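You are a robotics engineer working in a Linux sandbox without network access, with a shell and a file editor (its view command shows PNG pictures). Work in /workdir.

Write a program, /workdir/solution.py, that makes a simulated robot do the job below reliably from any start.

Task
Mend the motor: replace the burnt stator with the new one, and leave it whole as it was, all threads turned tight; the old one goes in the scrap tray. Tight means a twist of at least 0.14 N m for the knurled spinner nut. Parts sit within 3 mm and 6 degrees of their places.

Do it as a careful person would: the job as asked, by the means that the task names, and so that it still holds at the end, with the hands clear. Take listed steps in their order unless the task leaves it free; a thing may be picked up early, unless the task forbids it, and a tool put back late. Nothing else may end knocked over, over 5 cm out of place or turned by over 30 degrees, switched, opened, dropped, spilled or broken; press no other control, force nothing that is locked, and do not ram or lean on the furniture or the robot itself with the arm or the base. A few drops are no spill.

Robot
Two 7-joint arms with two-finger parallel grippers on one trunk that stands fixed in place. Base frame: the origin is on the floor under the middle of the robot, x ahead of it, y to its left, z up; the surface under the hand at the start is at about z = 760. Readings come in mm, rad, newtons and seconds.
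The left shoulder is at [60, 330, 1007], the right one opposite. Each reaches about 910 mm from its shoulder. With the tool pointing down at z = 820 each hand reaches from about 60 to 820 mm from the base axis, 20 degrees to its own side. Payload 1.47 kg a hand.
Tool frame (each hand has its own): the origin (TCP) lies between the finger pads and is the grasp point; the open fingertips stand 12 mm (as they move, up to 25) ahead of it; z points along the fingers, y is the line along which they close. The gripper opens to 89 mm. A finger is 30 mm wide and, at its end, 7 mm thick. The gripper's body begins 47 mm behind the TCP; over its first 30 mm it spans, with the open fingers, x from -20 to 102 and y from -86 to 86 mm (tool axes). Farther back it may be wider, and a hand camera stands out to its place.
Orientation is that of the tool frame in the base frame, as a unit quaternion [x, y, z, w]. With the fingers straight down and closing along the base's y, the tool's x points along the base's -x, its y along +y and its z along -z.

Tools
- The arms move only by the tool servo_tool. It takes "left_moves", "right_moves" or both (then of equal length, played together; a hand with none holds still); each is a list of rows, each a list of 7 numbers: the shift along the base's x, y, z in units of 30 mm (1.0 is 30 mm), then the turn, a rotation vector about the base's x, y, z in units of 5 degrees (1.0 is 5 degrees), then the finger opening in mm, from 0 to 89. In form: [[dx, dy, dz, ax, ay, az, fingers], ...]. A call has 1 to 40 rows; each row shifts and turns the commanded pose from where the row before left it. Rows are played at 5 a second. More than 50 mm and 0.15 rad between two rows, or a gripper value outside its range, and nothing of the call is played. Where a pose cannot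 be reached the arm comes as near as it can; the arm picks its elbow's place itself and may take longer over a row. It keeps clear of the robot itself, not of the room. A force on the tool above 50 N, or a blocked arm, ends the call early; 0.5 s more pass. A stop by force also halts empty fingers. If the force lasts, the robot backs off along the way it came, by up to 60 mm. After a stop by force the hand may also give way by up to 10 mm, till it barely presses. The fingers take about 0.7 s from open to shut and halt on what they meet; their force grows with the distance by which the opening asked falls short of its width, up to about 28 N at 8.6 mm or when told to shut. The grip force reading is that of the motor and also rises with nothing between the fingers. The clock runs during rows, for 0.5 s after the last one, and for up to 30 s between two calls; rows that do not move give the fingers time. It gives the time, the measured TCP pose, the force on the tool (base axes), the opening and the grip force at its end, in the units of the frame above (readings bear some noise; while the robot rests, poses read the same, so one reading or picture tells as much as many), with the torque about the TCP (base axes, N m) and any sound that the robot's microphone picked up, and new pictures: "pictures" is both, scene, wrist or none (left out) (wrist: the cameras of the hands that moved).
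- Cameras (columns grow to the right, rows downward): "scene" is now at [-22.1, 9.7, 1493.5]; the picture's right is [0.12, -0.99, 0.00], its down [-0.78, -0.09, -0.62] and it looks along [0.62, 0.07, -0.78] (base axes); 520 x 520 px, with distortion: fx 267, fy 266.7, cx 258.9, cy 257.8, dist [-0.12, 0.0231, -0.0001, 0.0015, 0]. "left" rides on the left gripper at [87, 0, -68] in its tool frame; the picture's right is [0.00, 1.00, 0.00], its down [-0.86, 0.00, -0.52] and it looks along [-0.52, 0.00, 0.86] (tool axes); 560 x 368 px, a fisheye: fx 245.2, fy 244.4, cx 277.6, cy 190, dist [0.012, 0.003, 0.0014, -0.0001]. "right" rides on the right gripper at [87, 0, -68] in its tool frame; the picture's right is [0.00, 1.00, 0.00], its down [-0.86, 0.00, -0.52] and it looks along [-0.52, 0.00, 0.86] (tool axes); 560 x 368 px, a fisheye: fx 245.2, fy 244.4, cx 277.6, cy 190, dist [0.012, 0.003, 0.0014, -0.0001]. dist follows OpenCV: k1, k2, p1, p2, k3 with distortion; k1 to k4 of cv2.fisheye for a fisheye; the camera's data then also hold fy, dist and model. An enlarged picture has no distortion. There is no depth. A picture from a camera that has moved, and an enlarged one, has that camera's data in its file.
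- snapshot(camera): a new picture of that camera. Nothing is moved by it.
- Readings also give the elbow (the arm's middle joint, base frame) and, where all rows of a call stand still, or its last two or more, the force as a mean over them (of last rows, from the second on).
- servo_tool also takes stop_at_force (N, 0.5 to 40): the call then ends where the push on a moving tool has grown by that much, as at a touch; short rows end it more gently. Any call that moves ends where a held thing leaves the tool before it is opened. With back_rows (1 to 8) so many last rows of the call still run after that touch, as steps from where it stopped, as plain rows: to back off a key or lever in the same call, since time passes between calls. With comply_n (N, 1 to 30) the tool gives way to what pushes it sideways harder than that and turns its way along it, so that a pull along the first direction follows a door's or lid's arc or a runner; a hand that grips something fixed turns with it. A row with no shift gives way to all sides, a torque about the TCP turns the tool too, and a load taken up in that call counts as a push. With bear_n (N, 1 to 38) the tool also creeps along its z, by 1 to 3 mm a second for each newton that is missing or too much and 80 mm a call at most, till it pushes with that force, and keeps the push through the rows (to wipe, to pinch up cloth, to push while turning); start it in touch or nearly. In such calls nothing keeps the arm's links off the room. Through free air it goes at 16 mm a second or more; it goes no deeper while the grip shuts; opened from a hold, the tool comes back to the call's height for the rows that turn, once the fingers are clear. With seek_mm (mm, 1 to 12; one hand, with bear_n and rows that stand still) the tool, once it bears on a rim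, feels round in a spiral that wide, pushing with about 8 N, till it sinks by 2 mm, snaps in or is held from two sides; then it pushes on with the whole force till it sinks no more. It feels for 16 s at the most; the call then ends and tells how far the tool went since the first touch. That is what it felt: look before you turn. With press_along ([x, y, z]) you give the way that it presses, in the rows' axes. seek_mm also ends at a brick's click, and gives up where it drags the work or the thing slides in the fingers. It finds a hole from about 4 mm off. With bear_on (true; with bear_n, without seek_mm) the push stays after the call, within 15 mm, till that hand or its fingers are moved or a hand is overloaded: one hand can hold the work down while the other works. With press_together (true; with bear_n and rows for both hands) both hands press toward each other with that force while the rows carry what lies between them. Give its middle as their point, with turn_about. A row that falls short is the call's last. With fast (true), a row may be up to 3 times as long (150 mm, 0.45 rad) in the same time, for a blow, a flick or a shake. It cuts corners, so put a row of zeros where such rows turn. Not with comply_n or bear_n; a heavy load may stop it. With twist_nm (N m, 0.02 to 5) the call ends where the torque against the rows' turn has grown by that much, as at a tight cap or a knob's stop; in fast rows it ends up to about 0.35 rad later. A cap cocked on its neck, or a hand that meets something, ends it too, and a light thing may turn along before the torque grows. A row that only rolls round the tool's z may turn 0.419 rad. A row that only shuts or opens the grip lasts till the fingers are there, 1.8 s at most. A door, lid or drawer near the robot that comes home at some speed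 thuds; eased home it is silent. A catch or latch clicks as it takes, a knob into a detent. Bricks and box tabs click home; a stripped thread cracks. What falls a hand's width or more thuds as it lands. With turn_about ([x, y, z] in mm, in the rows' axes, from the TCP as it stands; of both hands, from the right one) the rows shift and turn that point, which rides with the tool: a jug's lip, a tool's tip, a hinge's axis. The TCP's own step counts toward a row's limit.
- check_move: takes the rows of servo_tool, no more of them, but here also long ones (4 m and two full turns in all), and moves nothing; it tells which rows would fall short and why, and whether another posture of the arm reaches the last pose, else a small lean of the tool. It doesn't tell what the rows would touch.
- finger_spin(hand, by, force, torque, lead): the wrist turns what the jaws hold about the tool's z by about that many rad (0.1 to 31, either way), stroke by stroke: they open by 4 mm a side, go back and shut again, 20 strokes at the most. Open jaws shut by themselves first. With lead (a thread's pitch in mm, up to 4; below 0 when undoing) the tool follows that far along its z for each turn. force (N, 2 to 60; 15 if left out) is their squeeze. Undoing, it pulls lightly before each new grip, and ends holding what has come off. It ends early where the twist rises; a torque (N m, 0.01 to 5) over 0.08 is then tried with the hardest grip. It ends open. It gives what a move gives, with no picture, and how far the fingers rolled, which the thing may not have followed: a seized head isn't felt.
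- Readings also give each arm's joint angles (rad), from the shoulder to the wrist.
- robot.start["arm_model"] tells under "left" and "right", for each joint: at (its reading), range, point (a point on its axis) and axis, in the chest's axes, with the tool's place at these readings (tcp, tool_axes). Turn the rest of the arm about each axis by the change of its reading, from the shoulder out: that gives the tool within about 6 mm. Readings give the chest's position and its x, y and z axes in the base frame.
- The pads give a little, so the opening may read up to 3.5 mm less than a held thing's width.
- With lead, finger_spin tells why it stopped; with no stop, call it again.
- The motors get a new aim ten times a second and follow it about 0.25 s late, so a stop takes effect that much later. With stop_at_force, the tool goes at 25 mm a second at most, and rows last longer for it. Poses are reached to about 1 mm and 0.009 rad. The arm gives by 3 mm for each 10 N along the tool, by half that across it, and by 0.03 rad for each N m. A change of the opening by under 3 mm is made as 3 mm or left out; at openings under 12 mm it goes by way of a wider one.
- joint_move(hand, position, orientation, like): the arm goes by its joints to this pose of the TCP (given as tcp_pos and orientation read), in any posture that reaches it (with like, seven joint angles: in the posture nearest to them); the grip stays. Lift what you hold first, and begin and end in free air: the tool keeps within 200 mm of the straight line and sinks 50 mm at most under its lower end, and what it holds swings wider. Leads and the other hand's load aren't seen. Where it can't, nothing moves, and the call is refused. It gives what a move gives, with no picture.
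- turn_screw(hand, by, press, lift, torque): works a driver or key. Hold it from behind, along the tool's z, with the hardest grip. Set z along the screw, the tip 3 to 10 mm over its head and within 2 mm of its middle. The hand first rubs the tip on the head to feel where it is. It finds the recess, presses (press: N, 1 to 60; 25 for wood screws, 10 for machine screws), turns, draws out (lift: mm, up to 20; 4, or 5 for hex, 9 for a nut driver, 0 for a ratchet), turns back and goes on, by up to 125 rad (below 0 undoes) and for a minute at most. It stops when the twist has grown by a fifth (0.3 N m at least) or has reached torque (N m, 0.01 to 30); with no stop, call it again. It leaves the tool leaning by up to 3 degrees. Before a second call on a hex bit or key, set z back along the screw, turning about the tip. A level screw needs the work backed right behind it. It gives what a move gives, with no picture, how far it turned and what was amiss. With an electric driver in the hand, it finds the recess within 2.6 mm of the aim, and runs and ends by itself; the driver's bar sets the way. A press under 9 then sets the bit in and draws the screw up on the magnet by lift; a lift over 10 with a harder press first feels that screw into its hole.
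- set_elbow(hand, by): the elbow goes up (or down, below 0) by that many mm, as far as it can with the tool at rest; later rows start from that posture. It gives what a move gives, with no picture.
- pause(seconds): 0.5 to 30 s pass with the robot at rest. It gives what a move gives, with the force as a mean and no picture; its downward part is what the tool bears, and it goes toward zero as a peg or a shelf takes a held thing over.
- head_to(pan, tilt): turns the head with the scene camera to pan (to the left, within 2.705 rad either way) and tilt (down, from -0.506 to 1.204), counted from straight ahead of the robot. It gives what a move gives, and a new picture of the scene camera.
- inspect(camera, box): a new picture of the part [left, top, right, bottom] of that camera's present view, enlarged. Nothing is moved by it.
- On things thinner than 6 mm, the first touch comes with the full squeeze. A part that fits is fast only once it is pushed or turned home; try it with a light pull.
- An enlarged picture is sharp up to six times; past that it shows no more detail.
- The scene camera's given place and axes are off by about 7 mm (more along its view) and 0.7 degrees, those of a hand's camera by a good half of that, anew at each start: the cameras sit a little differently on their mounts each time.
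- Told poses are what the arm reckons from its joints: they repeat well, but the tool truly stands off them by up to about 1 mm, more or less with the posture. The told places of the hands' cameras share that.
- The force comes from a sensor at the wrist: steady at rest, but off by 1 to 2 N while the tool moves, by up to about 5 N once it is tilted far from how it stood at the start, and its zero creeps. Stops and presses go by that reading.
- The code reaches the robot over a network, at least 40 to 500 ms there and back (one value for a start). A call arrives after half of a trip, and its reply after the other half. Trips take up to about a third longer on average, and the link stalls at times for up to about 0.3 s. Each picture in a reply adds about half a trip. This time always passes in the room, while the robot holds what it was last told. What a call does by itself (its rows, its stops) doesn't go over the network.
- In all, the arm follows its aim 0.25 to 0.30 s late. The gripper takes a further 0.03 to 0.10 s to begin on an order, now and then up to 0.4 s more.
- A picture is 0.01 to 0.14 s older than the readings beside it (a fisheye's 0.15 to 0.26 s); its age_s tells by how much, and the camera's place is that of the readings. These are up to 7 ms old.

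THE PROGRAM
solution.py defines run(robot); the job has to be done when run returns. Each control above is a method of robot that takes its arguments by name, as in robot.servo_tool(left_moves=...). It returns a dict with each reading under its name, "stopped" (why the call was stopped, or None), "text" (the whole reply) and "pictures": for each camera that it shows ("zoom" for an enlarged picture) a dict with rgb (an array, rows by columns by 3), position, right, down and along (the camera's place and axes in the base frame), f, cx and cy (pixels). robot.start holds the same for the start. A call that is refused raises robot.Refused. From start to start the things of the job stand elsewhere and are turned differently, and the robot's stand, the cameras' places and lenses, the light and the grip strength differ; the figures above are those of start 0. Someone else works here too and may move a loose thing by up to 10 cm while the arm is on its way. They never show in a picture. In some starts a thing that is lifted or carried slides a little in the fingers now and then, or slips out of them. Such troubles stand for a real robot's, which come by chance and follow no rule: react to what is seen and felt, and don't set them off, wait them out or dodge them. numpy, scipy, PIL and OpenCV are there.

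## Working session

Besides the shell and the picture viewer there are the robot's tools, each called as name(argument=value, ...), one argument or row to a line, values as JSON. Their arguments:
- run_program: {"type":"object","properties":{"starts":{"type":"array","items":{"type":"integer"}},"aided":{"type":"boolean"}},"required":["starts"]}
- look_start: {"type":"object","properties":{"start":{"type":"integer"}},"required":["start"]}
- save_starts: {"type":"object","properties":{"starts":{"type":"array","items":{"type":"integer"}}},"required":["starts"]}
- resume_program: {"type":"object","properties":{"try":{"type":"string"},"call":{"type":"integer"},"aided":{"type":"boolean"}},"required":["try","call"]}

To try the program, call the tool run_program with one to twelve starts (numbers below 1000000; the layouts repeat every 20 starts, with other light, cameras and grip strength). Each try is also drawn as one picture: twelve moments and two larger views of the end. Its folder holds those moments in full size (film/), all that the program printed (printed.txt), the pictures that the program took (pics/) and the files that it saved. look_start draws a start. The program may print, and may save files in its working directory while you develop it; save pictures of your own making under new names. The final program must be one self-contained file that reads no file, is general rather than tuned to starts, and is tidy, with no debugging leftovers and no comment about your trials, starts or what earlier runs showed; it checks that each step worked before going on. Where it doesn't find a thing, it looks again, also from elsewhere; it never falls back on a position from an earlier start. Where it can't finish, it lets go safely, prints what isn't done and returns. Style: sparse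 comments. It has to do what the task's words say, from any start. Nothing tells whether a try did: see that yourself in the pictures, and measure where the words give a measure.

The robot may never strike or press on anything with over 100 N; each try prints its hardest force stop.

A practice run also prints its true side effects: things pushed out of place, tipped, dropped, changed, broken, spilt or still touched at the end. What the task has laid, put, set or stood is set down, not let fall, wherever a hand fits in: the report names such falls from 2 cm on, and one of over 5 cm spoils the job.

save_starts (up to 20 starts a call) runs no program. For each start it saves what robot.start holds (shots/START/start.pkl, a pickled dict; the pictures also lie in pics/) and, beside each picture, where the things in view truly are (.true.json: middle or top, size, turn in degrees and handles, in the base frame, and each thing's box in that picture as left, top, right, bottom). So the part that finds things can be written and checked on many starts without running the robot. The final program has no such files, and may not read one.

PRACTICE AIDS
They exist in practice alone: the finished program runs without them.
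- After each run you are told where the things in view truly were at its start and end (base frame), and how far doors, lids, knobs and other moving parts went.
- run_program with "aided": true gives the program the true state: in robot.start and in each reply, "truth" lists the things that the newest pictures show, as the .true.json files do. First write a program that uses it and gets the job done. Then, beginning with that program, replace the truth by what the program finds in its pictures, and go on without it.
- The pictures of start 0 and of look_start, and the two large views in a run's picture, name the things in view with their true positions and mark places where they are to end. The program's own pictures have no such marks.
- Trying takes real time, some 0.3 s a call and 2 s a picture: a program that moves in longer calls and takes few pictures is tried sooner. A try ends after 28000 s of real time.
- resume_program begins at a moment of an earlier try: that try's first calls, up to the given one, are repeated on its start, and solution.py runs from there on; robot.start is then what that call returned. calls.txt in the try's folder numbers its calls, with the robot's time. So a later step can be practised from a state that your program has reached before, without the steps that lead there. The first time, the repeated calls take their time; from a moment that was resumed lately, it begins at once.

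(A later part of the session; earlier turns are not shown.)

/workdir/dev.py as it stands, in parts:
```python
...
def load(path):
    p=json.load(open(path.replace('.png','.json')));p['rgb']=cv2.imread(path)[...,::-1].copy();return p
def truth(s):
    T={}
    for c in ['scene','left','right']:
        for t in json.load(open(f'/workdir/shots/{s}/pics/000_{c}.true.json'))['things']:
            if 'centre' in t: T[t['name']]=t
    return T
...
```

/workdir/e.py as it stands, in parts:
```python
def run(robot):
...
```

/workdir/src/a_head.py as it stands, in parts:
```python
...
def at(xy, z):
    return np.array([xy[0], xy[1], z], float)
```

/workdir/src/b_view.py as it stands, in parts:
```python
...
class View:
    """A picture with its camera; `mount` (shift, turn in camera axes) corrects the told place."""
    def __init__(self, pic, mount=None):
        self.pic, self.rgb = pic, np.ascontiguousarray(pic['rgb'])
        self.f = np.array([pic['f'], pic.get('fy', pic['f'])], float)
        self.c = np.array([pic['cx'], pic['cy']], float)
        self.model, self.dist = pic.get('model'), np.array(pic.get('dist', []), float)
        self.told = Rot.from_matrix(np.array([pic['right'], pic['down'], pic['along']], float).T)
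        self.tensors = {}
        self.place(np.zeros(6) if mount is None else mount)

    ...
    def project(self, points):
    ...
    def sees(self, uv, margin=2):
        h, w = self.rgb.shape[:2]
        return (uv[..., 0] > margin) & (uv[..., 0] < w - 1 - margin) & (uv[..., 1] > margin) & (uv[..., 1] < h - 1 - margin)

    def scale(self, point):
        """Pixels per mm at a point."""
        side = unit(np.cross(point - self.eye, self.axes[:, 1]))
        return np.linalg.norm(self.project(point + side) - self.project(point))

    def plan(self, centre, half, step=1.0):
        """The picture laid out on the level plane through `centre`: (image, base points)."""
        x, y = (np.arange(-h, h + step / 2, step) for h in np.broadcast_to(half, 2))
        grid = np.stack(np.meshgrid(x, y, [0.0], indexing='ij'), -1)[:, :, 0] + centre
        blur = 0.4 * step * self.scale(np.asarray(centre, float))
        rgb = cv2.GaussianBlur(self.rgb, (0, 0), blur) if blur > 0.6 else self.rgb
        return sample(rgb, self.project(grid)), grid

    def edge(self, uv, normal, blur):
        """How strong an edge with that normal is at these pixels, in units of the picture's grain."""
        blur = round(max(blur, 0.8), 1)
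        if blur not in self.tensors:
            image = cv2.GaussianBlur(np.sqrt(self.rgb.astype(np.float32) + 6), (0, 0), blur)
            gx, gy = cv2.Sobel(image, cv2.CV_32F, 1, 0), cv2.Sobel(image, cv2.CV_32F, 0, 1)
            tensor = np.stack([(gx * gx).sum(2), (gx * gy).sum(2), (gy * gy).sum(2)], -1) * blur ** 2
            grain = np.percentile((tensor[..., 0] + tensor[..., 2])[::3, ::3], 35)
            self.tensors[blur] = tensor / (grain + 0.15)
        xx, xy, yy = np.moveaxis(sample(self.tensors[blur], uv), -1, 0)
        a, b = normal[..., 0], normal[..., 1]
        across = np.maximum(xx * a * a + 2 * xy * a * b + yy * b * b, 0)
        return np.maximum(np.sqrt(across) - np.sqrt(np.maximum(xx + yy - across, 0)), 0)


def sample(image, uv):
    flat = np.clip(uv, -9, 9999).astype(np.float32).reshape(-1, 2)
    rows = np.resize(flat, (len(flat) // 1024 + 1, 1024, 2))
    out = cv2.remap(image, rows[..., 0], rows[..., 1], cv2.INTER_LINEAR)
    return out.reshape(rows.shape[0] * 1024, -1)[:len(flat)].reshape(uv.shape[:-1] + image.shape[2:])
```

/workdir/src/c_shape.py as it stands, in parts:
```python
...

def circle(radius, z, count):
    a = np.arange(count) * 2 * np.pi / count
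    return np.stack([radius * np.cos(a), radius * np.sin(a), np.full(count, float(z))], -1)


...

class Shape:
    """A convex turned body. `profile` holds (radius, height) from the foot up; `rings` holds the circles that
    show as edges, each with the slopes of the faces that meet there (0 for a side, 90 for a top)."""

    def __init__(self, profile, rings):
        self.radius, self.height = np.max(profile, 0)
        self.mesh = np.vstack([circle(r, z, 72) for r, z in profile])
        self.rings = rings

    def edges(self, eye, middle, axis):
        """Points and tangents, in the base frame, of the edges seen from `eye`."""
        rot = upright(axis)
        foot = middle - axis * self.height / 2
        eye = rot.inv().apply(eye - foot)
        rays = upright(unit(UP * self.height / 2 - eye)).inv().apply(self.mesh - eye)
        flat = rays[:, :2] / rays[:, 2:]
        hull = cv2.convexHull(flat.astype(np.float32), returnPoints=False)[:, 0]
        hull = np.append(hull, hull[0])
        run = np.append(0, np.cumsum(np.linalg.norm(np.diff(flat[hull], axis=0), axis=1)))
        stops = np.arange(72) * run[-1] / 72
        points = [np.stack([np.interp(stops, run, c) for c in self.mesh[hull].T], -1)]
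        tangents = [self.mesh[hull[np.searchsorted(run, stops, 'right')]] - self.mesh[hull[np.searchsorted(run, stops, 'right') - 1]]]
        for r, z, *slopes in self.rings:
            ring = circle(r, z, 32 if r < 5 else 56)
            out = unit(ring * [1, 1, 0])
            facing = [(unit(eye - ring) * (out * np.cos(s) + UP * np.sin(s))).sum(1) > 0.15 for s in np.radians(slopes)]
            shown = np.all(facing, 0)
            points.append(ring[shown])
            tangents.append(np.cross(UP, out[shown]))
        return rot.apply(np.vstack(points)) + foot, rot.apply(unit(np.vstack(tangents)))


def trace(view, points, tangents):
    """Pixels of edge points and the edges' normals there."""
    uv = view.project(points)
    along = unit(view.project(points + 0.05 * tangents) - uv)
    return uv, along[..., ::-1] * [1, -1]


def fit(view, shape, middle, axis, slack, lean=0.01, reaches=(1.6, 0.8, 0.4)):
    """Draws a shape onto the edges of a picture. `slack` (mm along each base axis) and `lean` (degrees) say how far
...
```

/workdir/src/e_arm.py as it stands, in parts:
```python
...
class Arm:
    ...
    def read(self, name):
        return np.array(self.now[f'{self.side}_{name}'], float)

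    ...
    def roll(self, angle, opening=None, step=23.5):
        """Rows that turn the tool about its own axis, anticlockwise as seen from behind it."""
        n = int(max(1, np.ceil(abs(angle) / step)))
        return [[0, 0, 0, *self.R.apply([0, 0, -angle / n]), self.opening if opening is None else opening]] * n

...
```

View /workdir/tmp/m.png

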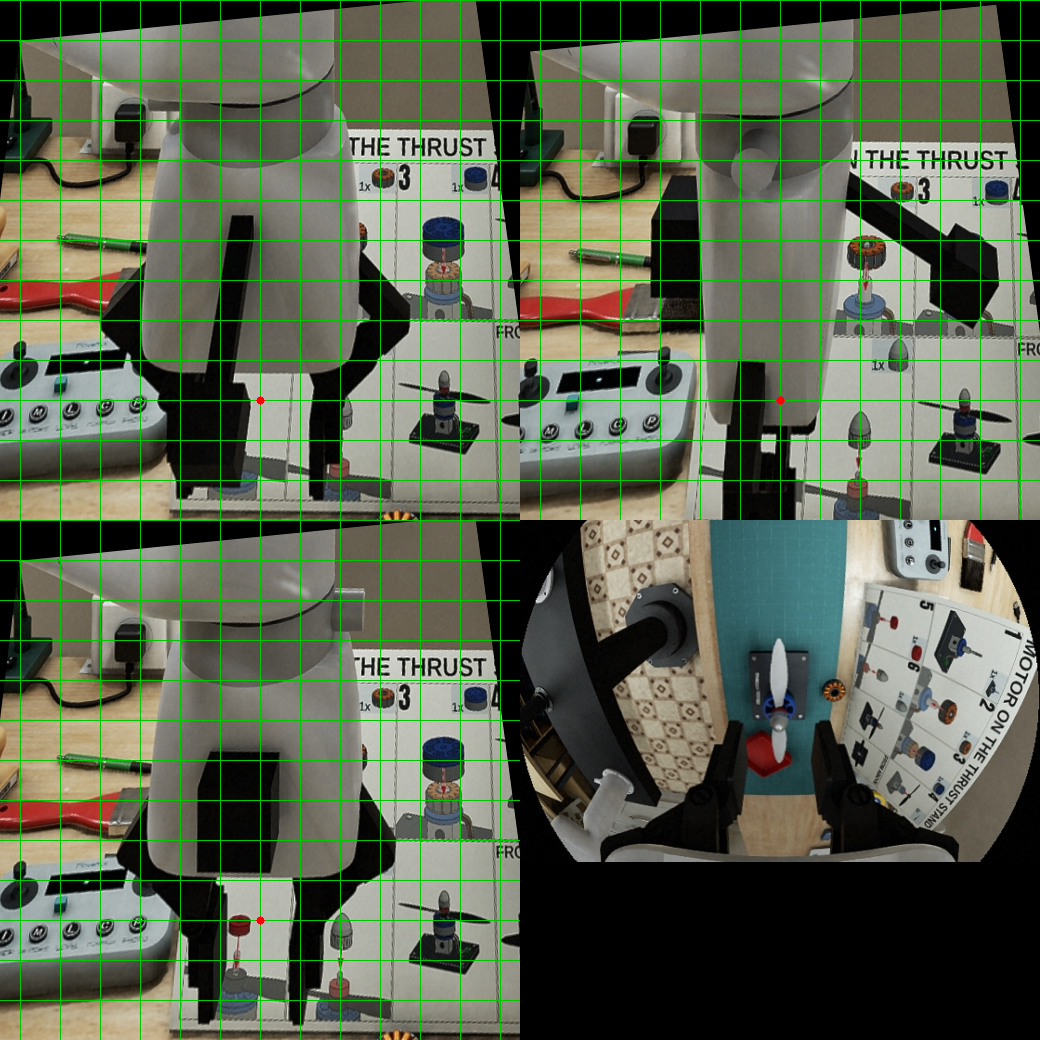

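```bash
cd /workdir; for r in 012 009 006; do echo "--- $r"; awk '/^def run/{p=1} p' runs/${r}_start0/solution.py | tail -26 | cut -c1-260; done; head -20 runs/009_start0/printed.txt | cut -c1-150; tail -12 runs/008_start0/calls.txt | cut -c1-200
```

```text
--- 012
def run(robot):
    L=Arm(robot,'left'); c=np.array([556.8,145.7]);L.R=down(270)
    if L.width<15: return
    L.go([*c,902]);fit(L,c,880.7,4);L.go(w=38);L.sync();L.R=down(270);L.go([*c,915]);
    xy=(501.6,296.3)
    L.go([*xy,915]);L.go([*xy,795.4]);L.go(w=0);L.go([*xy,908]);L.sync();L.R=down(270);L.go([*c,908]);tr(zoom(L,[*c,880],35),['nut']);L.show()
    L.rows(roll(L,np.degrees(2.85-L.j7)));L.sync();L.go([*c,903])
    L.go([*L.p[:2],888],step=2,stop_at_force=4);L.show('nut on')
    for i in range(10):
        L.by([0,0,-1.6]);L.show('press')
        L.rows(roll(L,-np.degrees(2.85+L.j7)),twist_nm=0.12);L.show('turned')
        if L.r['stopped']: print(L.r['stopped']);break
        L.rows([[0,0,(L.pos[2]-L.p[2])/30,0,0,0,34]]+roll(L,np.degrees(2.85-L.j7),w=34))
        L.go(w=0)
    tr(robot.snapshot(camera='left'),['nut','carbon','washer','bell'])
    for i in range(5):
        L.rows(roll(L,-3));L.show('more')
        if abs(L.r['left_moment'][2])>0.3: break
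    L.go(w=36)
    tr(robot.snapshot(camera='left'),['nut','carbon','washer','bell'])
--- 009
def run(robot):
    L=Arm(robot,'left'); c=np.array([556.8,145.7]);L.R=down(270);L.show()
    zseat=881
    def rep(tag,t0): print(tag,'dt',round(L.r['t']-t0,1),'left',round(L.pos[2]-zseat,1),'at',np.round(L.pos[:2]-c,1),L.force,(L.r['stopped'] or '')[:150])
    for mode in ('comply','seek'):
        for o in ((0.8,0),(0,1.0),(-1.8,1)):
            L.go([*(c+o),905],down(270));L.go([*(c+o),901],step=4);t0=L.r['t'];print('from',np.round(L.pos[:2]-c,1))
            if mode=='comply':
                L.go([*L.p[:2],zseat-3],step=3,stop_at_force=12,comply_n=1.5);rep(mode,t0)
            else:
                L.r=robot.servo_tool(left_moves=[[0]*7]*2,bear_n=8,seek_mm=4);rep(mode,t0)
                print([ (k,v) for k,v in L.r.items() if not k.startswith(('left','right','chest','head')) and k not in('text','pictures','truth','t','stopped')])
            L.sync();L.go([*L.p[:2],905],step=12)
        tr(zoom(L,[*c,880],35),['washer','stand'])
--- 006
def run(robot):
    L=Arm(robot,'left'); T=things(robot.start); c=np.array(T['thrust stand']['centre'])[:2]
    L.go([*c,950],down(90),36);L.show('over')
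    L.rows(roll(L,-np.degrees(L.j7+2.85)));L.show('wound')
    L.go([*c,889.5]);L.show('at')
    for i in range(9):
        L.go(w=0);L.show('grip')
        L.by([0,0,2.0]);L.show('pull')
        L.rows(roll(L,np.degrees(2.85-L.j7)));L.show('turned')
        if L.force[2]>-1.5 and i>2:
            L.by([0,0,2]);L.show('test')
            if L.force[2]>-2: break
            L.by([0,0,-2])
        L.rows([[0,0,-1.1/30,0,0,0,34]]+roll(L,-np.degrees(L.j7+2.85),w=34));L.show('back')
    tr(robot.snapshot(camera='left'),['nut','prop'])
    L.go([*c,908],step=8)
    L.go(R=down(270));L.show('270')
    tr(zoom(L,[*c,875],35),['nut'])
 t 237.5 p [561.6, 216.7, 937.6] err [0. 0. 0.] ypr [-89.8   0.1  -0.4] F [0.3, 0.1, 0.3] M [-0.01, 0.05, 0.01] w 0.0 g 22.8 j7 1.754  
from [0.9 0.7]
comply dt 1.7 left 16.3 at [1.3 0.6] [-0.2  0.2  1.8] stopped in row 6 (left hand): the force on the tool changed by as much as was asked; the command
from [0.6 1.1]
comply dt 1.7 left 16.1 at [0.8 1.3] [-0.8  0.3  1.8] stopped in row 6 (left hand): the force on the tool changed by as much as was asked; the command
from [-1.1  0.2]
comply dt 1.8 left 16.1 at [-0.9  0.2] [-0.8  0.4  2.7] stopped in row 6 (left hand): the force on the tool changed by as much as was asked; the comma
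   TRUTH [('e washer', [503.0, 355.0, 773.0], -94.0, 0), ('st stand', [557.0, 146.0, 821.0], -90.0, 0)]
from [ 1.1 -0.4]
seek dt 17.5 left 16.0 at [2.2 3.9] [-3.3 -2.1  8.5] 
[('the left tool went since the first touch', [1.0, 4.4, 0.0]), ('stops so far', '3, the hardest at 70 N')]
from [0.7 4.4]
seek dt 17.3 left 16.1 at [3.7 4.5] [-2.3  1.2  7.5] 
[('the left tool went since the first touch', [3.3, 0.4, 0.0]), ('stops so far', '3, the hardest at 70 N')]
from [-1.7  0.9]
seek dt 17.3 left 15.9 at [-4.4 -0.2] [ 2.7 -1.3  8.4] 
[('the left tool went since the first touch', [-3.1, -1.0, -0.1]), ('stops so far', '3, the hardest at 70 N')]
   TRUTH [('e washer', [503.0, 355.0, 773.0], -94.0, 0), ('st stand', [557.0, 146.0, 821.0], -90.0, 0)]
206 262.1 s servo_tool
207 262.2 s inspect
208 263.8 s servo_tool
209 265.1 s servo_tool
210 266.0 s servo_tool
211 267.3 s servo_tool
212 268.7 s servo_tool
213 270.2 s servo_tool
214 271.5 s servo_tool
215 272.4 s servo_tool
216 273.3 s servo_tool
217 275.3 s servo_tool
```

```bash
cd /workdir; awk '/^def fit/{p=1} /^def run/{p=0} p' runs/012_start0/solution.py | cut -c1-260; cat runs/012_start0/printed.txt | cut -c1-190 | grep -v TRUTH | head -42; grep -h "^pull\|^turned\|^test" runs/006_start0/printed.txt | cut -c1-130 | tail -8
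```

```text
def fit(L,c,zseat,twist):
    t0=L.r['t'];log=[];k=0;last=1e9
    for i in range(7):
        L.go([*L.p[:2],zseat-1.5],step=3,stop_at_force=4)
        left=L.pos[2]-zseat;log.append('d%.1f'%left)
        if left<0.7: break
        k=k+1 if last-left<1 else 0;last=left
        wiggle(L,1.3+0.7*k,twist,1.8)
        log.append(('w','%.1f'%(L.pos[2]-zseat),np.round(L.pos[:2]-c,1).tolist(),L.force.tolist()))
        if L.pos[2]-zseat<left-1: L.by([*(L.force[:2]*0.2),0]) if np.hypot(*L.force[:2])>2.5 else None
    print('  dt',round(L.r['t']-t0,1),*log)

def roll(L,deg,dz=0,w=None,per=23.5):
    n=int(np.ceil(abs(deg)/per));w=L.grip if w is None else w
    return [[0,0,0,0,0,deg/n/5,w]]*n
  dt 6.0 d17.0 ('w', '15.6', [0.1, -0.1], [-0.4, 0.3, -0.1]) d0.2
 t 103.7 p [556.9, 144.8, 908.5] err [ 0.1 -0.9  0.5] ypr [-90.    0.2  -0. ] F [0.3, 0.3, -0.1] M [-0.04, 0.04, -0.01] w 23.2 g 28.0 j7 1.686  
nut on t 107.9 p [556.0, 145.5, 895.4] err [-0.8 -0.2  0. ] ypr [-23.5   0.   -0.2] F [-0.2, -0.3, 0.0] M [0.04, 0.02, 0.03] w 23.2 g 28.3 j7 2.728 stopped in row 6 (left h 
press t 108.8 p [556.0, 145.5, 895.4] err [-0.8 -0.2  1.6] ypr [-23.5   0.   -0.2] F [-1.0, 0.2, 2.5] M [0.0, 0.03, 0.03] w 23.2 g 28.1 j7 2.728  
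turned t 112.3 p [556.2, 145.0, 894.9] err [-0.6 -0.7  1.1] ypr [16.6  0.1 -0. ] F [0.2, -0.8, 2.9] M [0.01, 0.01, 0.03] w 23.2 g 27.9 j7 -2.541  
press t 118.0 p [556.0, 145.8, 895.0] err [-0.8  0.1  1.7] ypr [-34.2   0.1  -0.3] F [-1.1, 0.6, 4.3] M [-0.1, 0.14, -0.02] w 23.5 g 27.8 j7 2.567  
turned t 121.5 p [556.0, 145.2, 894.5] err [-0.8 -0.5  1.2] ypr [15.4 -0.  -0.2] F [-0.2, -0.8, 2.4] M [-0.01, 0.03, 0.01] w 23.5 g 27.9 j7 -2.56  
press t 127.2 p [555.9, 145.4, 894.8] err [-0.9 -0.3  1.9] ypr [-34.6  -0.1   0.2] F [-2.6, 0.2, 4.0] M [0.01, 0.11, -0.02] w 24.0 g 27.6 j7 2.578  
turned t 130.7 p [555.7, 145.2, 894.4] err [-1.1 -0.5  1.5] ypr [14.4  0.1 -0.4] F [0.6, -1.6, 2.2] M [-0.03, 0.03, -0.02] w 24.0 g 27.4 j7 -2.576  
press t 136.4 p [556.4, 145.5, 894.8] err [-0.4 -0.2  2. ] ypr [-34.3  -0.1  -0.1] F [-1.8, 0.6, 4.1] M [0.02, 0.07, 0.02] w 23.2 g 28.0 j7 2.58  
turned t 139.9 p [556.2, 145.1, 893.9] err [-0.6 -0.6  1.1] ypr [14.3  0.  -0. ] F [0.2, -0.7, 2.7] M [0.03, 0.04, -0.01] w 23.2 g 27.9 j7 -2.576  
press t 145.9 p [556.6, 145.3, 894.2] err [-0.2 -0.4  1.9] ypr [-34.6  -0.2  -0.3] F [-1.8, 0.6, 4.0] M [0.01, 0.05, -0.03] w 23.5 g 27.8 j7 2.58  
turned t 149.8 p [556.7, 145.3, 893.6] err [-0.1 -0.4  1.3] ypr [13.9  0.1 -0.1] F [0.2, 0.3, 2.7] M [0.0, 0.06, -0.02] w 23.5 g 28.0 j7 -2.583  
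press t 155.7 p [556.1, 145.6, 893.3] err [-0.7 -0.1  1.3] ypr [-34.6  -0.1  -0.1] F [-0.3, 0.5, 2.6] M [0.06, 0.05, 0.02] w 24.0 g 27.7 j7 2.588  
turned t 159.2 p [555.9, 145.1, 892.7] err [-0.9 -0.6  0.7] ypr [13.6 -0.  -0.2] F [0.4, -0.8, 2.8] M [0.06, 0.05, 0.01] w 24.0 g 28.2 j7 -2.59  
press t 165.0 p [556.2, 145.4, 892.9] err [-0.6 -0.3  1.8] ypr [-34.4   0.   -0.1] F [-1.4, 0.2, 4.1] M [0.02, 0.09, 0.0] w 23.2 g 27.7 j7 2.601  
turned t 168.5 p [556.6, 145.6, 892.3] err [-0.2 -0.1  1.2] ypr [47.8 -0.1 -0.2] F [1.3, -0.1, 0.1] M [0.02, 0.03, -0.17] w 23.2 g 28.2 j7 -2.0 stopped in row 14 (left  
stopped in row 14 (left hand): the torque grew by the amount asked; the commanded pose is now the measured one
more t 169.6 p [556.7, 145.7, 892.3] err [-0.1  0.   1.2] ypr [45.6 -0.1 -0.3] F [0.6, -0.2, 0.3] M [0.02, 0.01, 0.1] w 23.2 g 28.0 j7 -2.037  
more t 170.5 p [556.7, 145.7, 892.3] err [-0.1  0.   1.2] ypr [42.7 -0.1 -0.3] F [0.2, -0.1, 0.2] M [0.0, 0.0, 0.24] w 23.2 g 28.1 j7 -2.087  
more t 171.4 p [556.8, 145.7, 892.3] err [0.  0.  1.2] ypr [39.5 -0.1 -0.3] F [0.5, -0.1, 0.2] M [-0.02, 0.06, 0.24] w 23.2 g 28.1 j7 -2.143  
more t 172.3 p [556.8, 145.7, 892.3] err [0.  0.  1.2] ypr [36.7 -0.1 -0.3] F [0.4, -0.2, 0.0] M [0.04, 0.03, 0.18] w 23.2 g 28.6 j7 -2.187  
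more t 173.2 p [556.9, 145.7, 892.3] err [0.1 0.  1.2] ypr [34.  -0.1 -0.3] F [0.4, -0.3, 0.3] M [0.03, 0.03, 0.33] w 23.5 g 27.9 j7 -2.236  
turned t 39.0 p [556.2, 145.3, 894.0] err [-0.8 -0.7 -0.2] ypr [-34.4  -0.2  -0.2] F [0.0, -0.4, -3.3] M [0.02, 0.03, -0.03] w 23.
pull t 45.1 p [556.9, 145.4, 893.9] err [-0.1 -0.6 -1.2] ypr [14.8 -0.2  0. ] F [1.3, -1.6, -1.9] M [0.0, -0.01, -0.01] w 24.0 g 2
turned t 48.6 p [557.1, 144.9, 894.8] err [ 0.1 -1.1 -0.3] ypr [-34.6  -0.   -0.3] F [0.5, -2.5, -3.6] M [-0.01, 0.08, -0.01] w 24
pull t 54.3 p [557.1, 145.3, 894.2] err [ 0.1 -0.7 -1.8] ypr [14.4 -0.2  0. ] F [1.9, -1.0, -4.3] M [-0.06, 0.0, -0.02] w 23.5 g 2
turned t 57.8 p [556.9, 144.7, 895.1] err [-0.1 -1.3 -0.9] ypr [-34.6  -0.2  -0.2] F [0.7, -2.2, -7.0] M [-0.05, 0.04, -0.01] w 23
pull t 63.5 p [556.5, 145.4, 894.9] err [-0.5 -0.6 -2. ] ypr [14.1  0.1 -0. ] F [1.8, -2.4, -2.9] M [0.06, -0.03, -0.01] w 23.5 g 
turned t 67.1 p [557.6, 146.3, 899.3] err [0.6 0.3 2.4] ypr [-35.1  -0.3  -0.1] F [0.7, 0.6, 2.4] M [0.04, -0.01, -0.01] w 23.2 g 
test t 68.0 p [556.4, 145.6, 899.2] err [-0.6 -0.4  0.3] ypr [-35.3  -0.2  -0.2] F [0.1, 0.1, -0.2] M [-0.01, 0.01, 0.0] w 23.2 g 
```

```bash
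cd /workdir; cat > tmp/t5.py <<'E'
exec(open('/workdir/dev.py').read())
def ch(px):
    l=np.log(px.reshape(-1,3).astype(float)+8);return np.stack([l[:,0]-l[:,1],l[:,2]-l[:,1],px.reshape(-1,3).mean(1)],1)
out={}
for s in range(20):
    T=truth(s);c=np.array([T[n]['centre'] for n in ('thrust stand','teal kit board','motor bell','long carbon propeller','knurled spinner nut') if n in T][0])
    for cam in ('left','right','scene'):
        v=View(load(f'shots/{s}/pics/000_{cam}.png'));o=out.setdefault(cam=='scene',{})
        def px(p,h):
            im,g=v.plan(np.array(p,float),h,1.5);return ch(im[v.sees(v.project(g))])
        def add(k,q):
            if len(q)>3: o.setdefault(k,[]).append(np.median(q,0))
        q=px(at(c+[0,150,0],769),60);add('teal',q[q[:,0]<-.15])
        q=px(at(c,835),35);add('blue',q[q[:,1]>np.percentile(q[:,1],92)] if len(q) else q)
        if 'scrap tray' in T: q=px(T['scrap tray']['centre'],25);add('tray',q[q[:,0]>.5])
        q=px(np.array(T['new stator']['centre'])+[0,0,8],28);add('coil',q[q[:,1]<np.percentile(q[:,1],10)] if len(q) else q)
        q=px(at(c+[-120,-100,0],760),[8,80]);add('wood',q[(q[:,0]>0)&(q[:,2]>60)])
        q=px(at(c+[0,60,0],850),[20,30]);add('blade',q[q[:,2]>np.percentile(q[:,2],85)] if len(q) else q)
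for k,o in out.items():
    print('scene' if k else 'hand')
    for n,a in o.items(): a=np.array(a);print(' ',n,len(a),'warm',np.percentile(a[:,0],[0,10,50,90,100]),'cool',np.percentile(a[:,1],[0,10,50,90,100]),'v',np.percentile(a[:,2],[0,10,50,100]).round())
E
python tmp/t5.py; sed -i 's/^print(\[ (s.*$//' tmp/cal2.py; python tmp/cal2.py | grep zoom
```

```text
hand
  teal 40 warm [-0.58 -0.55 -0.53 -0.48 -0.45] cool [-0.06 -0.02  0.01  0.04  0.06] v [ 71.  84. 100. 163.]
  blue 40 warm [-0.74 -0.69 -0.63 -0.44 -0.33] cool [0.02 0.69 0.8  0.82 0.88] v [16. 21. 27. 91.]
  tray 34 warm [0.77 1.   1.21 1.41 1.65] cool [-0.24 -0.17 -0.07 -0.02  0.  ] v [ 64.  66.  76. 136.]
  coil 40 warm [0.05 0.28 0.51 0.67 0.85] cool [-1.15 -0.86 -0.72 -0.44 -0.24] v [  6.  57.  85. 157.]
  wood 40 warm [0.07 0.11 0.15 0.17 0.31] cool [-0.38 -0.29 -0.26 -0.21 -0.14] v [100. 118. 140. 195.]
  blade 40 warm [-0.1  -0.03 -0.01  0.02  0.15] cool [-0.23 -0.03 -0.01  0.02  0.02] v [153. 170. 194. 254.]
scene
  teal 20 warm [-0.56 -0.55 -0.53 -0.49 -0.45] cool [-0.04 -0.03  0.01  0.04  0.05] v [ 73.  82. 101. 126.]
  blue 20 warm [-0.55 -0.52 -0.47 -0.35 -0.09] cool [0.24 0.54 0.64 0.73 0.8 ] v [19. 20. 28. 43.]
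  tray 17 warm [0.91 1.02 1.26 1.39 1.49] cool [-0.18 -0.15 -0.09 -0.02  0.  ] v [56. 62. 74. 96.]
  coil 20 warm [0.2  0.31 0.47 0.62 0.71] cool [-0.76 -0.72 -0.56 -0.43 -0.3 ] v [ 26.  30.  65. 144.]
  wood 20 warm [0.07 0.1  0.17 0.21 0.26] cool [-0.33 -0.31 -0.25 -0.18 -0.13] v [ 90. 105. 138. 175.]
  blade 20 warm [-0.09 -0.07 -0.03  0.01  0.04] cool [-0.11 -0.04 -0.01  0.01  0.01] v [146. 176. 195. 221.]
zoom [ 2.23 -1.09 -0.82] [0.2  0.14 0.05] [656.13  46.21  39.23  56.32  -0.21] rms 0.06
zoom3 [ 2.55 -1.38 -0.64] [0.15 0.08 0.01] [656.18  46.24  39.19  56.3   -0.18] rms 0.05
zoom [ 0.53 -2.67  9.45] [-0.15 -0.14 -0.08] [506.77 145.69  39.    56.03   0.48] rms 0.07
zoom3 [ 0.5  -2.44  9.27] [-0.11 -0.13 -0.08] [506.76 145.64  39.03  56.06   0.51] rms 0.07
```

```bash
cd /workdir; cat > src/a_head.py <<'E'
"""Replaces the burnt stator of the motor on the thrust stand. Lengths in mm, angles in degrees."""
import cv2
import numpy as np
from scipy.optimize import least_squares
from scipy.spatial import cKDTree
from scipy.spatial.transform import Rotation as Rot

UP = np.array([0.0, 0.0, 1.0])

# The kit. Heights count from the top of the board, sizes are half lengths along and across the stand's x.
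BOARD, PLATE, SCREWS, TRAY = (100, 330), (48, 65), (39, 56), (50, 42)
TABLE, TRAY_FLOOR, PLATE_TOP, SCREW_TOP, TRAY_RIM, SHAFT_TIP, NUT_TOP = -9, 4, 10, 11, 24, 104, 122
BLADE = 108
TRAVEL = 158


class Trouble(Exception):
    """The job cannot go on."""


class Setback(Exception):
    """A step did not work and is to be begun again."""


def unit(v):
    return v / (np.linalg.norm(v, axis=-1, keepdims=True) + 1e-12)


def wrap(angle, period=360.0):
    return (angle + period / 2) % period - period / 2


def turn(yaw):
    return Rot.from_euler('z', yaw, degrees=True)


def heading(v):
    return np.degrees(np.arctan2(v[1], v[0]))


def slant(axis):
    return np.degrees(np.arccos(np.clip(axis[2], -1, 1)))


def upright(axis):
    """The least turn that takes the vertical to `axis`."""
    return Rot.from_rotvec(unit(np.cross(UP, axis) + [1e-9, 0, 0]) * slant(axis), degrees=True)


def at(xy, z):
    return np.array([xy[0], xy[1], z], float)


def apart(a, b):
    return np.linalg.norm(np.asarray(a)[..., :2] - np.asarray(b)[..., :2], axis=-1)


def ramp(value, start, end):
    return np.clip((value - start) / (end - start), 0, 1)


def circle(radius, z, count):
    a = np.arange(count) * 2 * np.pi / count
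    return np.stack([radius * np.cos(a), radius * np.sin(a), np.full(count, float(z))], -1)


def lattice(half, step):
    """Level grid of points about the origin, as (rows, columns, 3)."""
    x, y = (np.arange(-int(h / step), int(h / step) + 1) * float(step) for h in np.broadcast_to(half, 2))
    return np.stack(np.meshgrid(x, y, [0.0], indexing='ij'), -1)[:, :, 0]


def peaks(points, scores, gap, count):
    """Indices of the best scores that lie at least `gap` apart."""
    scores, found = np.array(scores, float), []
    while len(found) < count and scores.max() > -np.inf:
        found.append(scores.argmax())
        scores[np.linalg.norm(points - points[found[-1]], axis=-1) < gap] = -np.inf
    return found
E
python - <<'E'
s=open('/workdir/src/b_view.py').read()
s=s.replace("self.tensors = {}\n","self.tensors, self.colours = {}, {}\n")
a=s.index("    def plan(");b=s.index("    def edge(")
s=s[:a]+'''    def colour(self, name, points):
        """How much of that colour, from 0 to 1, the picture shows at these points."""
        if not self.colours:
            rgb = cv2.GaussianBlur(self.rgb.astype(np.float32), (0, 0), 0.8)
            r, g, b = np.moveaxis(np.log(rgb + 8), -1, 0)
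            warm, cool, light = r - g, b - g, rgb.mean(2)
            teal = ramp(warm, -0.22, -0.36) * ramp(cool, 0.35, 0.2)
            grey = ramp(abs(warm), 0.2, 0.1) * ramp(abs(cool), 0.2, 0.12)
            self.colours = dict(
                light=light, teal=teal, blue=ramp(cool, 0.25, 0.45),
                red=ramp(warm, 0.4, 0.7) * ramp(cool, -0.55, -0.35),
                orange=ramp(cool, -0.45, -0.7) * ramp(warm, 0.15, 0.3),
                white=grey * ramp(light, 90, 130), dark=ramp(light, 90, 60) * (1 - teal),
                metal=ramp(warm, -0.3, -0.15) * ramp(warm, 0.4, 0.25) * ramp(abs(cool), 0.4, 0.25))
        return sample(self.colours[name], self.project(points))

'''+s[b:]
open('/workdir/src/b_view.py','w').write(s)

s=open('/workdir/src/c_shape.py').read()
a=s.index("def circle(");b=s.index("class Shape")
s=s[:a]+s[b:]
s=s.replace('''        points = [np.stack([np.interp(stops, run, c) for c in self.mesh[hull].T], -1)]
        tangents = [self.mesh[hull[np.searchsorted(run, stops, 'right')]] - self.mesh[hull[np.searchsorted(run, stops, 'right') - 1]]]
''','''        points = [np.stack([np.interp(stops, run, c) for c in self.mesh[hull].T], -1)]
        tangents = [np.diff(self.mesh[hull], axis=0)[np.searchsorted(run, stops, 'right') - 1]]
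''').replace("np.arange(72) * run[-1] / 72","np.arange(OUTLINE) * run[-1] / OUTLINE").replace("class Shape:","OUTLINE = 72\n\n\nclass Shape:")
s=s.replace("of the edges seen from `eye`.","of the edges seen from `eye`; the outline comes first.")
s=s.replace("peaks","crests")
s+='''

def match(view, part, middle, axis, shifts, step):
    """How well a part explains the picture at each of these shifts, which lie about `step` apart."""
    points, tangents = (a[::2] for a in part.shape.edges(view.eye, middle, axis))
    normal = trace(view, points, tangents)[1]
    blur = 1.2 * 1.3 ** round(np.log(max(0.5 * step * view.scale(middle), 1)) / np.log(1.3))
    strength = view.edge(view.project(points + shifts[:, None]), normal, blur)
    return np.mean(strength / (strength + 4), 1) * (0.4 + 0.6 * tint(view, part, middle, axis, shifts))


def tint(view, part, middle, axis, shifts):
    """How well, from 0 to 1, the colours within the outline suit a part."""
    rim = part.shape.edges(view.eye, middle, axis)[0][:OUTLINE:4] - middle
    inside = middle + np.vstack([0.35 * rim[::2], 0.6 * rim, 0.85 * rim]) + shifts[:, None]
    suits = ramp(view.colour(part.colour, inside).mean(1), 0.03, 0.2)
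    return suits * ramp(view.colour(part.shuns, inside).mean(1), 0.2, 0.08) if part.shuns else suits


def search(view, part, poses, shifts, step, count=3, **freedom):
    """The best fit (quality, middle, axis) of a part among the poses (middle, axis), each tried at all shifts."""
    scores = np.concatenate([match(view, part, middle, axis, shifts, step) for middle, axis in poses])
    states = np.vstack([np.c_[middle + shifts, np.tile(axis * 20, (len(shifts), 1))] for middle, axis in poses])
    fits = []
    for k in peaks(states, scores, 2.5 * step, count):
        middle, axis, share = fit(view, part.shape, states[k, :3], states[k, 3:] / 20, **freedom)
        fits.append((share * (0.4 + 0.6 * tint(view, part, middle, axis, np.zeros((1, 3)))[0]), middle, axis))
    return max(fits, key=lambda f: f[0])
'''
open('/workdir/src/c_shape.py','w').write(s)
E
cat > src/d_parts.py <<'E'


# ---------------------------------------------------------------- the things of the job

class Part:
    """`seat` is the height of its foot in the motor, `hold` that of the fingertips over its foot, and
    `period` the turn after which it looks the same."""

    def __init__(self, name, shape, colour, shuns=None, seat=0.0, hold=0.0, period=None):
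        self.name, self.shape, self.colour, self.shuns = name, shape, colour, shuns
        self.seat, self.hold, self.period = seat, hold, period
        self.radius, self.height = shape.radius, shape.height
        self.middle, self.axis, self.yaw, self.home_yaw = None, UP, 0.0, None
        self.mounted, self.placed = False, False

    def footprint(self, yaw):
        points = np.vstack([circle(self.radius, 0, 16), np.zeros(3)])
        if self.period == 180:
            points = np.vstack([points, turn(yaw).apply(lattice((BLADE, 9), 9).reshape(-1, 3))])
        return points

    def read_yaw(self, view):
        """Its turn about the vertical, from the blades, the windows or the teeth."""
        angles = np.arange(360.0)
        if self.period == 180:
            rays = np.stack([circle(r, 0, 360) for r in range(18, 56, 2)]) + self.middle
            white = view.colour('white', rays).mean(0).reshape(2, 180).sum(0)
            off = wrap(angles[:180] - np.convolve(np.tile(white, 3), np.hanning(31), 'same')[180:360].argmax(), 180)
            white = white * (abs(off) < 25) + 1e-6
            self.yaw = (np.average(off, weights=white) - off[0]) % 180
        elif self.period:
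            radii, z = ((14, 15.5, 17), 12.5) if self.period == 60 else ((19.5, 19.8), 6)
            light = np.log(view.colour('light', np.stack([circle(r, z, 360) for r in radii]) + self.middle) + 8).mean(0)
            self.yaw = np.angle(np.sum(light * np.exp(2j * np.pi * angles / self.period))) / (2 * np.pi) * self.period


def make_parts():
    dome = [(11.9 * (1 - t ** 1.7) ** 0.65, 11 + 17 * t) for t in (0.15, 0.3, 0.45, 0.6, 0.72, 0.82, 0.9, 0.96, 1)]
    nut = Shape([(12, 0), (12.1, 11)] + dome, [(12.1, 11, 0, 20)])
    washer, hub, bell = (Shape([(r, 0), (r, h)], [(r, h, 0, 90), (3.3, h, 90)]) for r, h in ((11, 8), (11, 11), (24, 25)))
    stator = Shape([(9.5, 0), (20.4, 2), (20.4, 14), (9.5, 16)],
                   [(20.4, 14, 0, 90), (19.15, 14, 90), (9.5, 16, 90), (7.3, 16, 90)])
    return (Part('spinner nut', nut, 'metal', 'red', seat=94, hold=1.8),
            Part('drive washer', washer, 'red', seat=86, hold=1.2),
            Part('propeller', hub, 'dark', 'red', seat=75, hold=1.5, period=180),
            Part('bell', bell, 'blue', seat=50, hold=9, period=60),
            Part('burnt stator', stator, 'dark', 'orange', seat=51, hold=3, period=30),
            Part('new stator', stator, 'orange', seat=51, hold=3, period=30))


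SHAFT = Part('shaft', Shape([(3, 0), (3, 9), (2.1, 10)], [(2.1, 10, 90)]), 'metal')
CORNERS = np.array([(1, 1, 0), (1, -1, 0), (-1, 1, 0), (-1, -1, 0)])


def blue_on_board(view, level):
    """Likely places of the motor: something blue at its height with the teal board to both sides."""
    grid = lattice((450, 700), 4) + [600, 0, level]
    teal = view.colour('teal', grid)
    sides = cv2.blur(teal, (45, 35))
    blue = cv2.GaussianBlur(view.colour('blue', grid + 60 * UP), (0, 0), 3)
    score = (blue * (np.roll(sides, 42, 1) + 0.05) * (np.roll(sides, -42, 1) + 0.05)).ravel()
    points = grid.reshape(-1, 3)
    return [points[k] for k in peaks(points, score, 80, 2) if score[k] > 0.002]


def find_screws(view, centre, yaw, reach):
    """The corner screws of the stand's plate, as (which corner, pixel)."""
    grid = lattice(reach + 80, 1) + centre
    image = sample(cv2.GaussianBlur(view.rgb, (0, 0), 1), view.project(grid)).min(2).astype(np.float32)
    ground = cv2.morphologyEx(image, cv2.MORPH_OPEN, cv2.getStructuringElement(cv2.MORPH_ELLIPSE, (11, 11)))
    spots = np.clip(cv2.GaussianBlur(image, (0, 0), 1.5) - ground, 0, 45) * ramp(ground, 170, 130)
    spots = cv2.GaussianBlur(cv2.dilate(spots, np.ones((5, 5), np.uint8)), (0, 0), 1.5)
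    trials = []
    for twist in yaw + np.arange(-8, 9, 2):
        for size in (0.94, 0.97, 1, 1.03, 1.06):
            cells = np.round(turn(twist).apply(CORNERS * [*SCREWS, 0] * size)[:, :2]).astype(int) + 80
            total = sum(spots[i:i + 2 * reach + 1, j:j + 2 * reach + 1] for i, j in cells)
            trials.append((total.max(), cells + np.unravel_index(total.argmax(), total.shape)))
    found = []
    for corner, (i, j) in enumerate(max(trials, key=lambda t: t[0])[1]):
        patch = lattice(9, 0.25) + grid[i, j]
        light = cv2.GaussianBlur(view.colour('light', patch), (0, 0), 1)
        low, high = np.median(light), light[20:-20, 20:-20].max()
        count, labels, stats, _ = cv2.connectedComponentsWithStats((light > (low + high) / 2).astype(np.uint8))
        for k in range(1, count):
            width, height, area = stats[k, 2:] / [4, 4, 16]
            if 22 < area < 50 and area > 0.68 * width * height and abs(width - height) < 1.5 and high > low + 20:
                found.append((corner, view.project(patch[labels == k].mean(0))))
    return found


def find_tray(view, near, level):
    """Middle and yaw of the red tray, or None. What is dark may be a hand in front of it and counts neither way."""
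    grid = lattice(230, 2) + at(near, level)
    planes = [grid + z * UP for z in (4, TRAY_RIM - 2)]
    red = np.min([view.colour('red', p) for p in planes], 0)
    clear = np.min([view.sees(view.project(p)) * ramp(view.colour('light', p), 30, 55) for p in planes], 0)
    evidence = (red - (1 - red) * clear).astype(np.float32)
    trials = []
    for yaw in range(0, 180, 4):
        out = (abs(turn(-yaw).apply(lattice(76, 2).reshape(-1, 3))[:, :2]) - TRAY).max(1).reshape(77, 77)
        inside = (out < -1).astype(np.float32)
        score = (cv2.filter2D(evidence, -1, inside) - cv2.filter2D(red, -1, np.float32((out > 1) & (out < 10)))) / inside.sum()
        score += 0.2 * cv2.filter2D((1 - red) * clear, -1, np.float32((out > 1) & (out < 8))) / inside.sum()
        trials.append((score.max(), grid.reshape(-1, 3)[score.argmax()], yaw))
    score, middle, yaw = max(trials, key=lambda t: t[0])
    return (middle, yaw) if score > 0.4 else None
E
cat > tmp/t6.py <<'E'
exec(open('/workdir/dev.py').read())
import time
for s in range(20):
    T=truth(s);c=np.array([T[n]['centre'] for n in ('thrust stand','teal kit board','motor bell','long carbon propeller','knurled spinner nut') if n in T][0])
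    o=[]
    for cam in ('scene','left','right'):
        v=View(load(f'shots/{s}/pics/000_{cam}.png'));o.append([np.round((p-c)[:2]).astype(int).tolist() for p in blue_on_board(v,769)])
    t=find_tray(View(load(f'shots/{s}/pics/000_right.png')),c+[0,-200,0],769)
    print(s,o,t and (np.round((t[0]-c)[:2]),t[1]))
mount=np.load('tmp/cal0.npy')[:6]
def V(n): return View(load(glob.glob(f'runs/00[78]_start0/pics/{n:03d}_zoom.png')[0]),mount)
P=dict(zip(('nut','washer','prop','bell','burnt','new'),make_parts()));P['shaft']=SHAFT
C=[(56,'nut',(501.6,296,783)),(77,'washer',(502.9,354.9,773)),(97,'prop',(607.2,360.4,774.5)),(118,'bell',(512.5,420.4,781.5)),(150,'new',(460,29,777)),(122,'burnt',(557,146,828)),(147,'burnt',(577,-114,781)),(177,'new',(557,146,828)),(101,'bell',(557,146,831.5)),(80,'prop',(557,146,849.5)),(59,'washer',(557,146,859))]+[(n,'shaft',(557,146,868)) for n in (59,80,101,122,133,177)]
for n,k,m in C:
    v=V(n);m0=np.array(m,float);t=time.time();p=P[k]
    q,m,a=search(v,p,[(m0,UP)],lattice(15 if k!='shaft' else 4,1).reshape(-1,3),1,slack=(3,3,.01));p.middle=m;p.read_yaw(v);t=time.time()-t
    oth={j:round(search(v,P[j],[(m0,UP)],lattice(15,1).reshape(-1,3),1,slack=3,lean=5)[0],2) for j in P if j not in (k,'shaft')} if k!='shaft' else {}
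    print(n,k,m-m0,round(q,2),'yaw',round(p.yaw,1),round(t,2),{a:float(b) for a,b in oth.items()})
for n in (142,147): print(find_tray(V(n),[570,-100],769))
E
python tmp/t6.py
```

```text
0 [[[-25, 2], [-33, 414]], [[-1, -2], [-21, 406]], [[-9, 2], [79, -242]]] (array([  20., -264.]), 92)
1 [[[-11, 6], [-19, 422]], [[-7, 6], [101, -178]], [[-11, 10], [85, -230]]] (array([ -24., -214.]), 56)
2 [[[-9, 6], [71, -234]], [[-5, 2], [-37, 394]], [[-1, 2], [75, -274]]] (array([  26., -266.]), 92)
3 [[[-17, 0], [-21, 404]], [[-17, 4], [-13, 404]], [[-13, -4], [7, 360]]] (array([  18., -262.]), 92)
4 [[[-19, 8], [-27, 408]], [[-15, 8], [101, -168]], [[-19, 0], [85, -244]]] (array([  12., -266.]), 88)
5 [[[17, -6], [-7, 398]], [[-11, 2], [-31, 402]], [[1, 14], [73, -230]]] (array([ -28., -218.]), 160)
6 [[[-27, 6], [-35, 414]], [[-15, -2], [-19, 406]], [[-11, 2], [85, -238]]] (array([  22., -264.]), 92)
7 [[[-23, -10], [-35, 394]], [[-11, 2], [-23, 402]], [[-15, -6], [-15, 358]]] (array([  22., -266.]), 92)
8 [[[-17, 0], [-17, 416]], [[-5, -4], [-21, 396]], [[-9, 8], [79, -236]]] (array([  22., -262.]), 92)
9 [[[9, -2], [-3, 406]], [[-7, -2], [-31, 394]], [[-7, 10], [77, -258]]] (array([  22., -260.]), 88)
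10 [[[-13, -4], [-25, 396]], [[-5, -4], [111, -172]], [[-9, 0], [95, -236]]] (array([   0., -162.]), 168)
11 [[[9, 24], [-27, 436]], [[-11, -8], [81, -176]], [[-11, 8], [-7, 372]]] (array([  42., -142.]), 164)
12 [[[7, 6], [91, -238]], [[-17, 6], [-25, 402]], [[-9, -2], [83, -238]]] (array([  22., -260.]), 88)
13 [[[-1, -6], [-29, 406]], [[-9, -2], [-33, 386]], [[67, -258], [-17, 362]]] (array([  26., -266.]), 92)
14 [[[-3, -6], [-19, 410]], [[-11, 2], [-23, 398]], [[-27, -22], [-31, 366]]] (array([  10., -272.]), 88)
15 [[[-47, -2], [-47, 414]], [[-11, 2], [-35, 410]], [[-15, -6], [65, -222]]] (array([ -40., -162.]), 128)
16 [[[-15, -10], [-23, 386]], [[-11, 2], [-19, 406]], [[-7, 10], [1, 378]]] (array([  26., -258.]), 88)
17 [[[-1, 2], [-21, 406]], [[-13, 2], [71, -170]], [[-17, -6], [-17, 358]]] (array([  34., -158.]), 68)
18 [[[-7, -2], [-27, 410]], [[-3, -6], [-27, 386]], [[-3, 6], [73, -230]]] (array([   2., -170.]), 84)
19 [[[-1, -4], [-25, 396]], [[-5, 4], [-29, 412]], [[-9, 20], [63, -240]]] (array([  14., -260.]), 88)
56 nut [-0.96  0.4  -0.  ] 0.58 yaw 0.0 0.16 {'washer': 0.13, 'prop': 0.4, 'bell': 0.07, 'burnt': 0.12, 'new': 0.06}
77 washer [-0.46  0.61 -0.  ] 0.83 yaw 0.0 0.13 {'nut': 0.19, 'prop': 0.27, 'bell': 0.09, 'burnt': 0.12, 'new': 0.06}
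97 prop [-0.32  0.19 -0.  ] 0.79 yaw 90.0 0.13 {'nut': 0.45, 'washer': 0.28, 'bell': 0.1, 'burnt': 0.15, 'new': 0.06}
118 bell [-0.87  0.6   0.  ] 0.77 yaw 29.2 0.13 {'nut': 0.22, 'washer': 0.13, 'prop': 0.32, 'burnt': 0.17, 'new': 0.07}
150 new [-1.29  0.53 -0.  ] 0.76 yaw 7.3 0.14 {'nut': 0.36, 'washer': 0.18, 'prop': 0.31, 'bell': 0.11, 'burnt': 0.32}
122 burnt [-0.55 -0.61  0.  ] 0.68 yaw -0.5 0.13 {'nut': 0.3, 'washer': 0.13, 'prop': 0.33, 'bell': 0.24, 'new': 0.27}
147 burnt [-0.9   0.93 -0.  ] 0.61 yaw -1.4 0.14 {'nut': 0.13, 'washer': 0.2, 'prop': 0.13, 'bell': 0.08, 'new': 0.33}
177 new [-0.95  0.46 -0.  ] 0.66 yaw -15.0 0.16 {'nut': 0.33, 'washer': 0.14, 'prop': 0.36, 'bell': 0.23, 'burnt': 0.28}
101 bell [-1.25  0.55  0.  ] 0.63 yaw 29.6 0.13 {'nut': 0.24, 'washer': 0.1, 'prop': 0.26, 'burnt': 0.15, 'new': 0.06}
80 prop [-0.77 -0.9   0.  ] 0.61 yaw 89.7 0.15 {'nut': 0.44, 'washer': 0.22, 'bell': 0.33, 'burnt': 0.21, 'new': 0.08}
59 washer [-0.53 -0.5   0.  ] 0.66 yaw 0.0 0.15 {'nut': 0.16, 'prop': 0.18, 'bell': 0.22, 'burnt': 0.24, 'new': 0.1}
59 shaft [-0.63 -1.13 -0.  ] 0.69 yaw 0.0 0.13 {}
80 shaft [-0.71 -1.62 -0.  ] 0.75 yaw 0.0 0.14 {}
101 shaft [-1.13 -0.01 -0.  ] 0.74 yaw 0.0 0.12 {}
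122 shaft [-0.43 -1.25 -0.  ] 0.7 yaw 0.0 0.12 {}
133 shaft [-1.41  0.8   0.  ] 0.61 yaw 0.0 0.12 {}
177 shaft [-0.9   0.05 -0.  ] 0.72 yaw 0.0 0.14 {}
(array([ 576., -114.,  769.]), 88)
(array([ 576., -114.,  769.]), 88)
```

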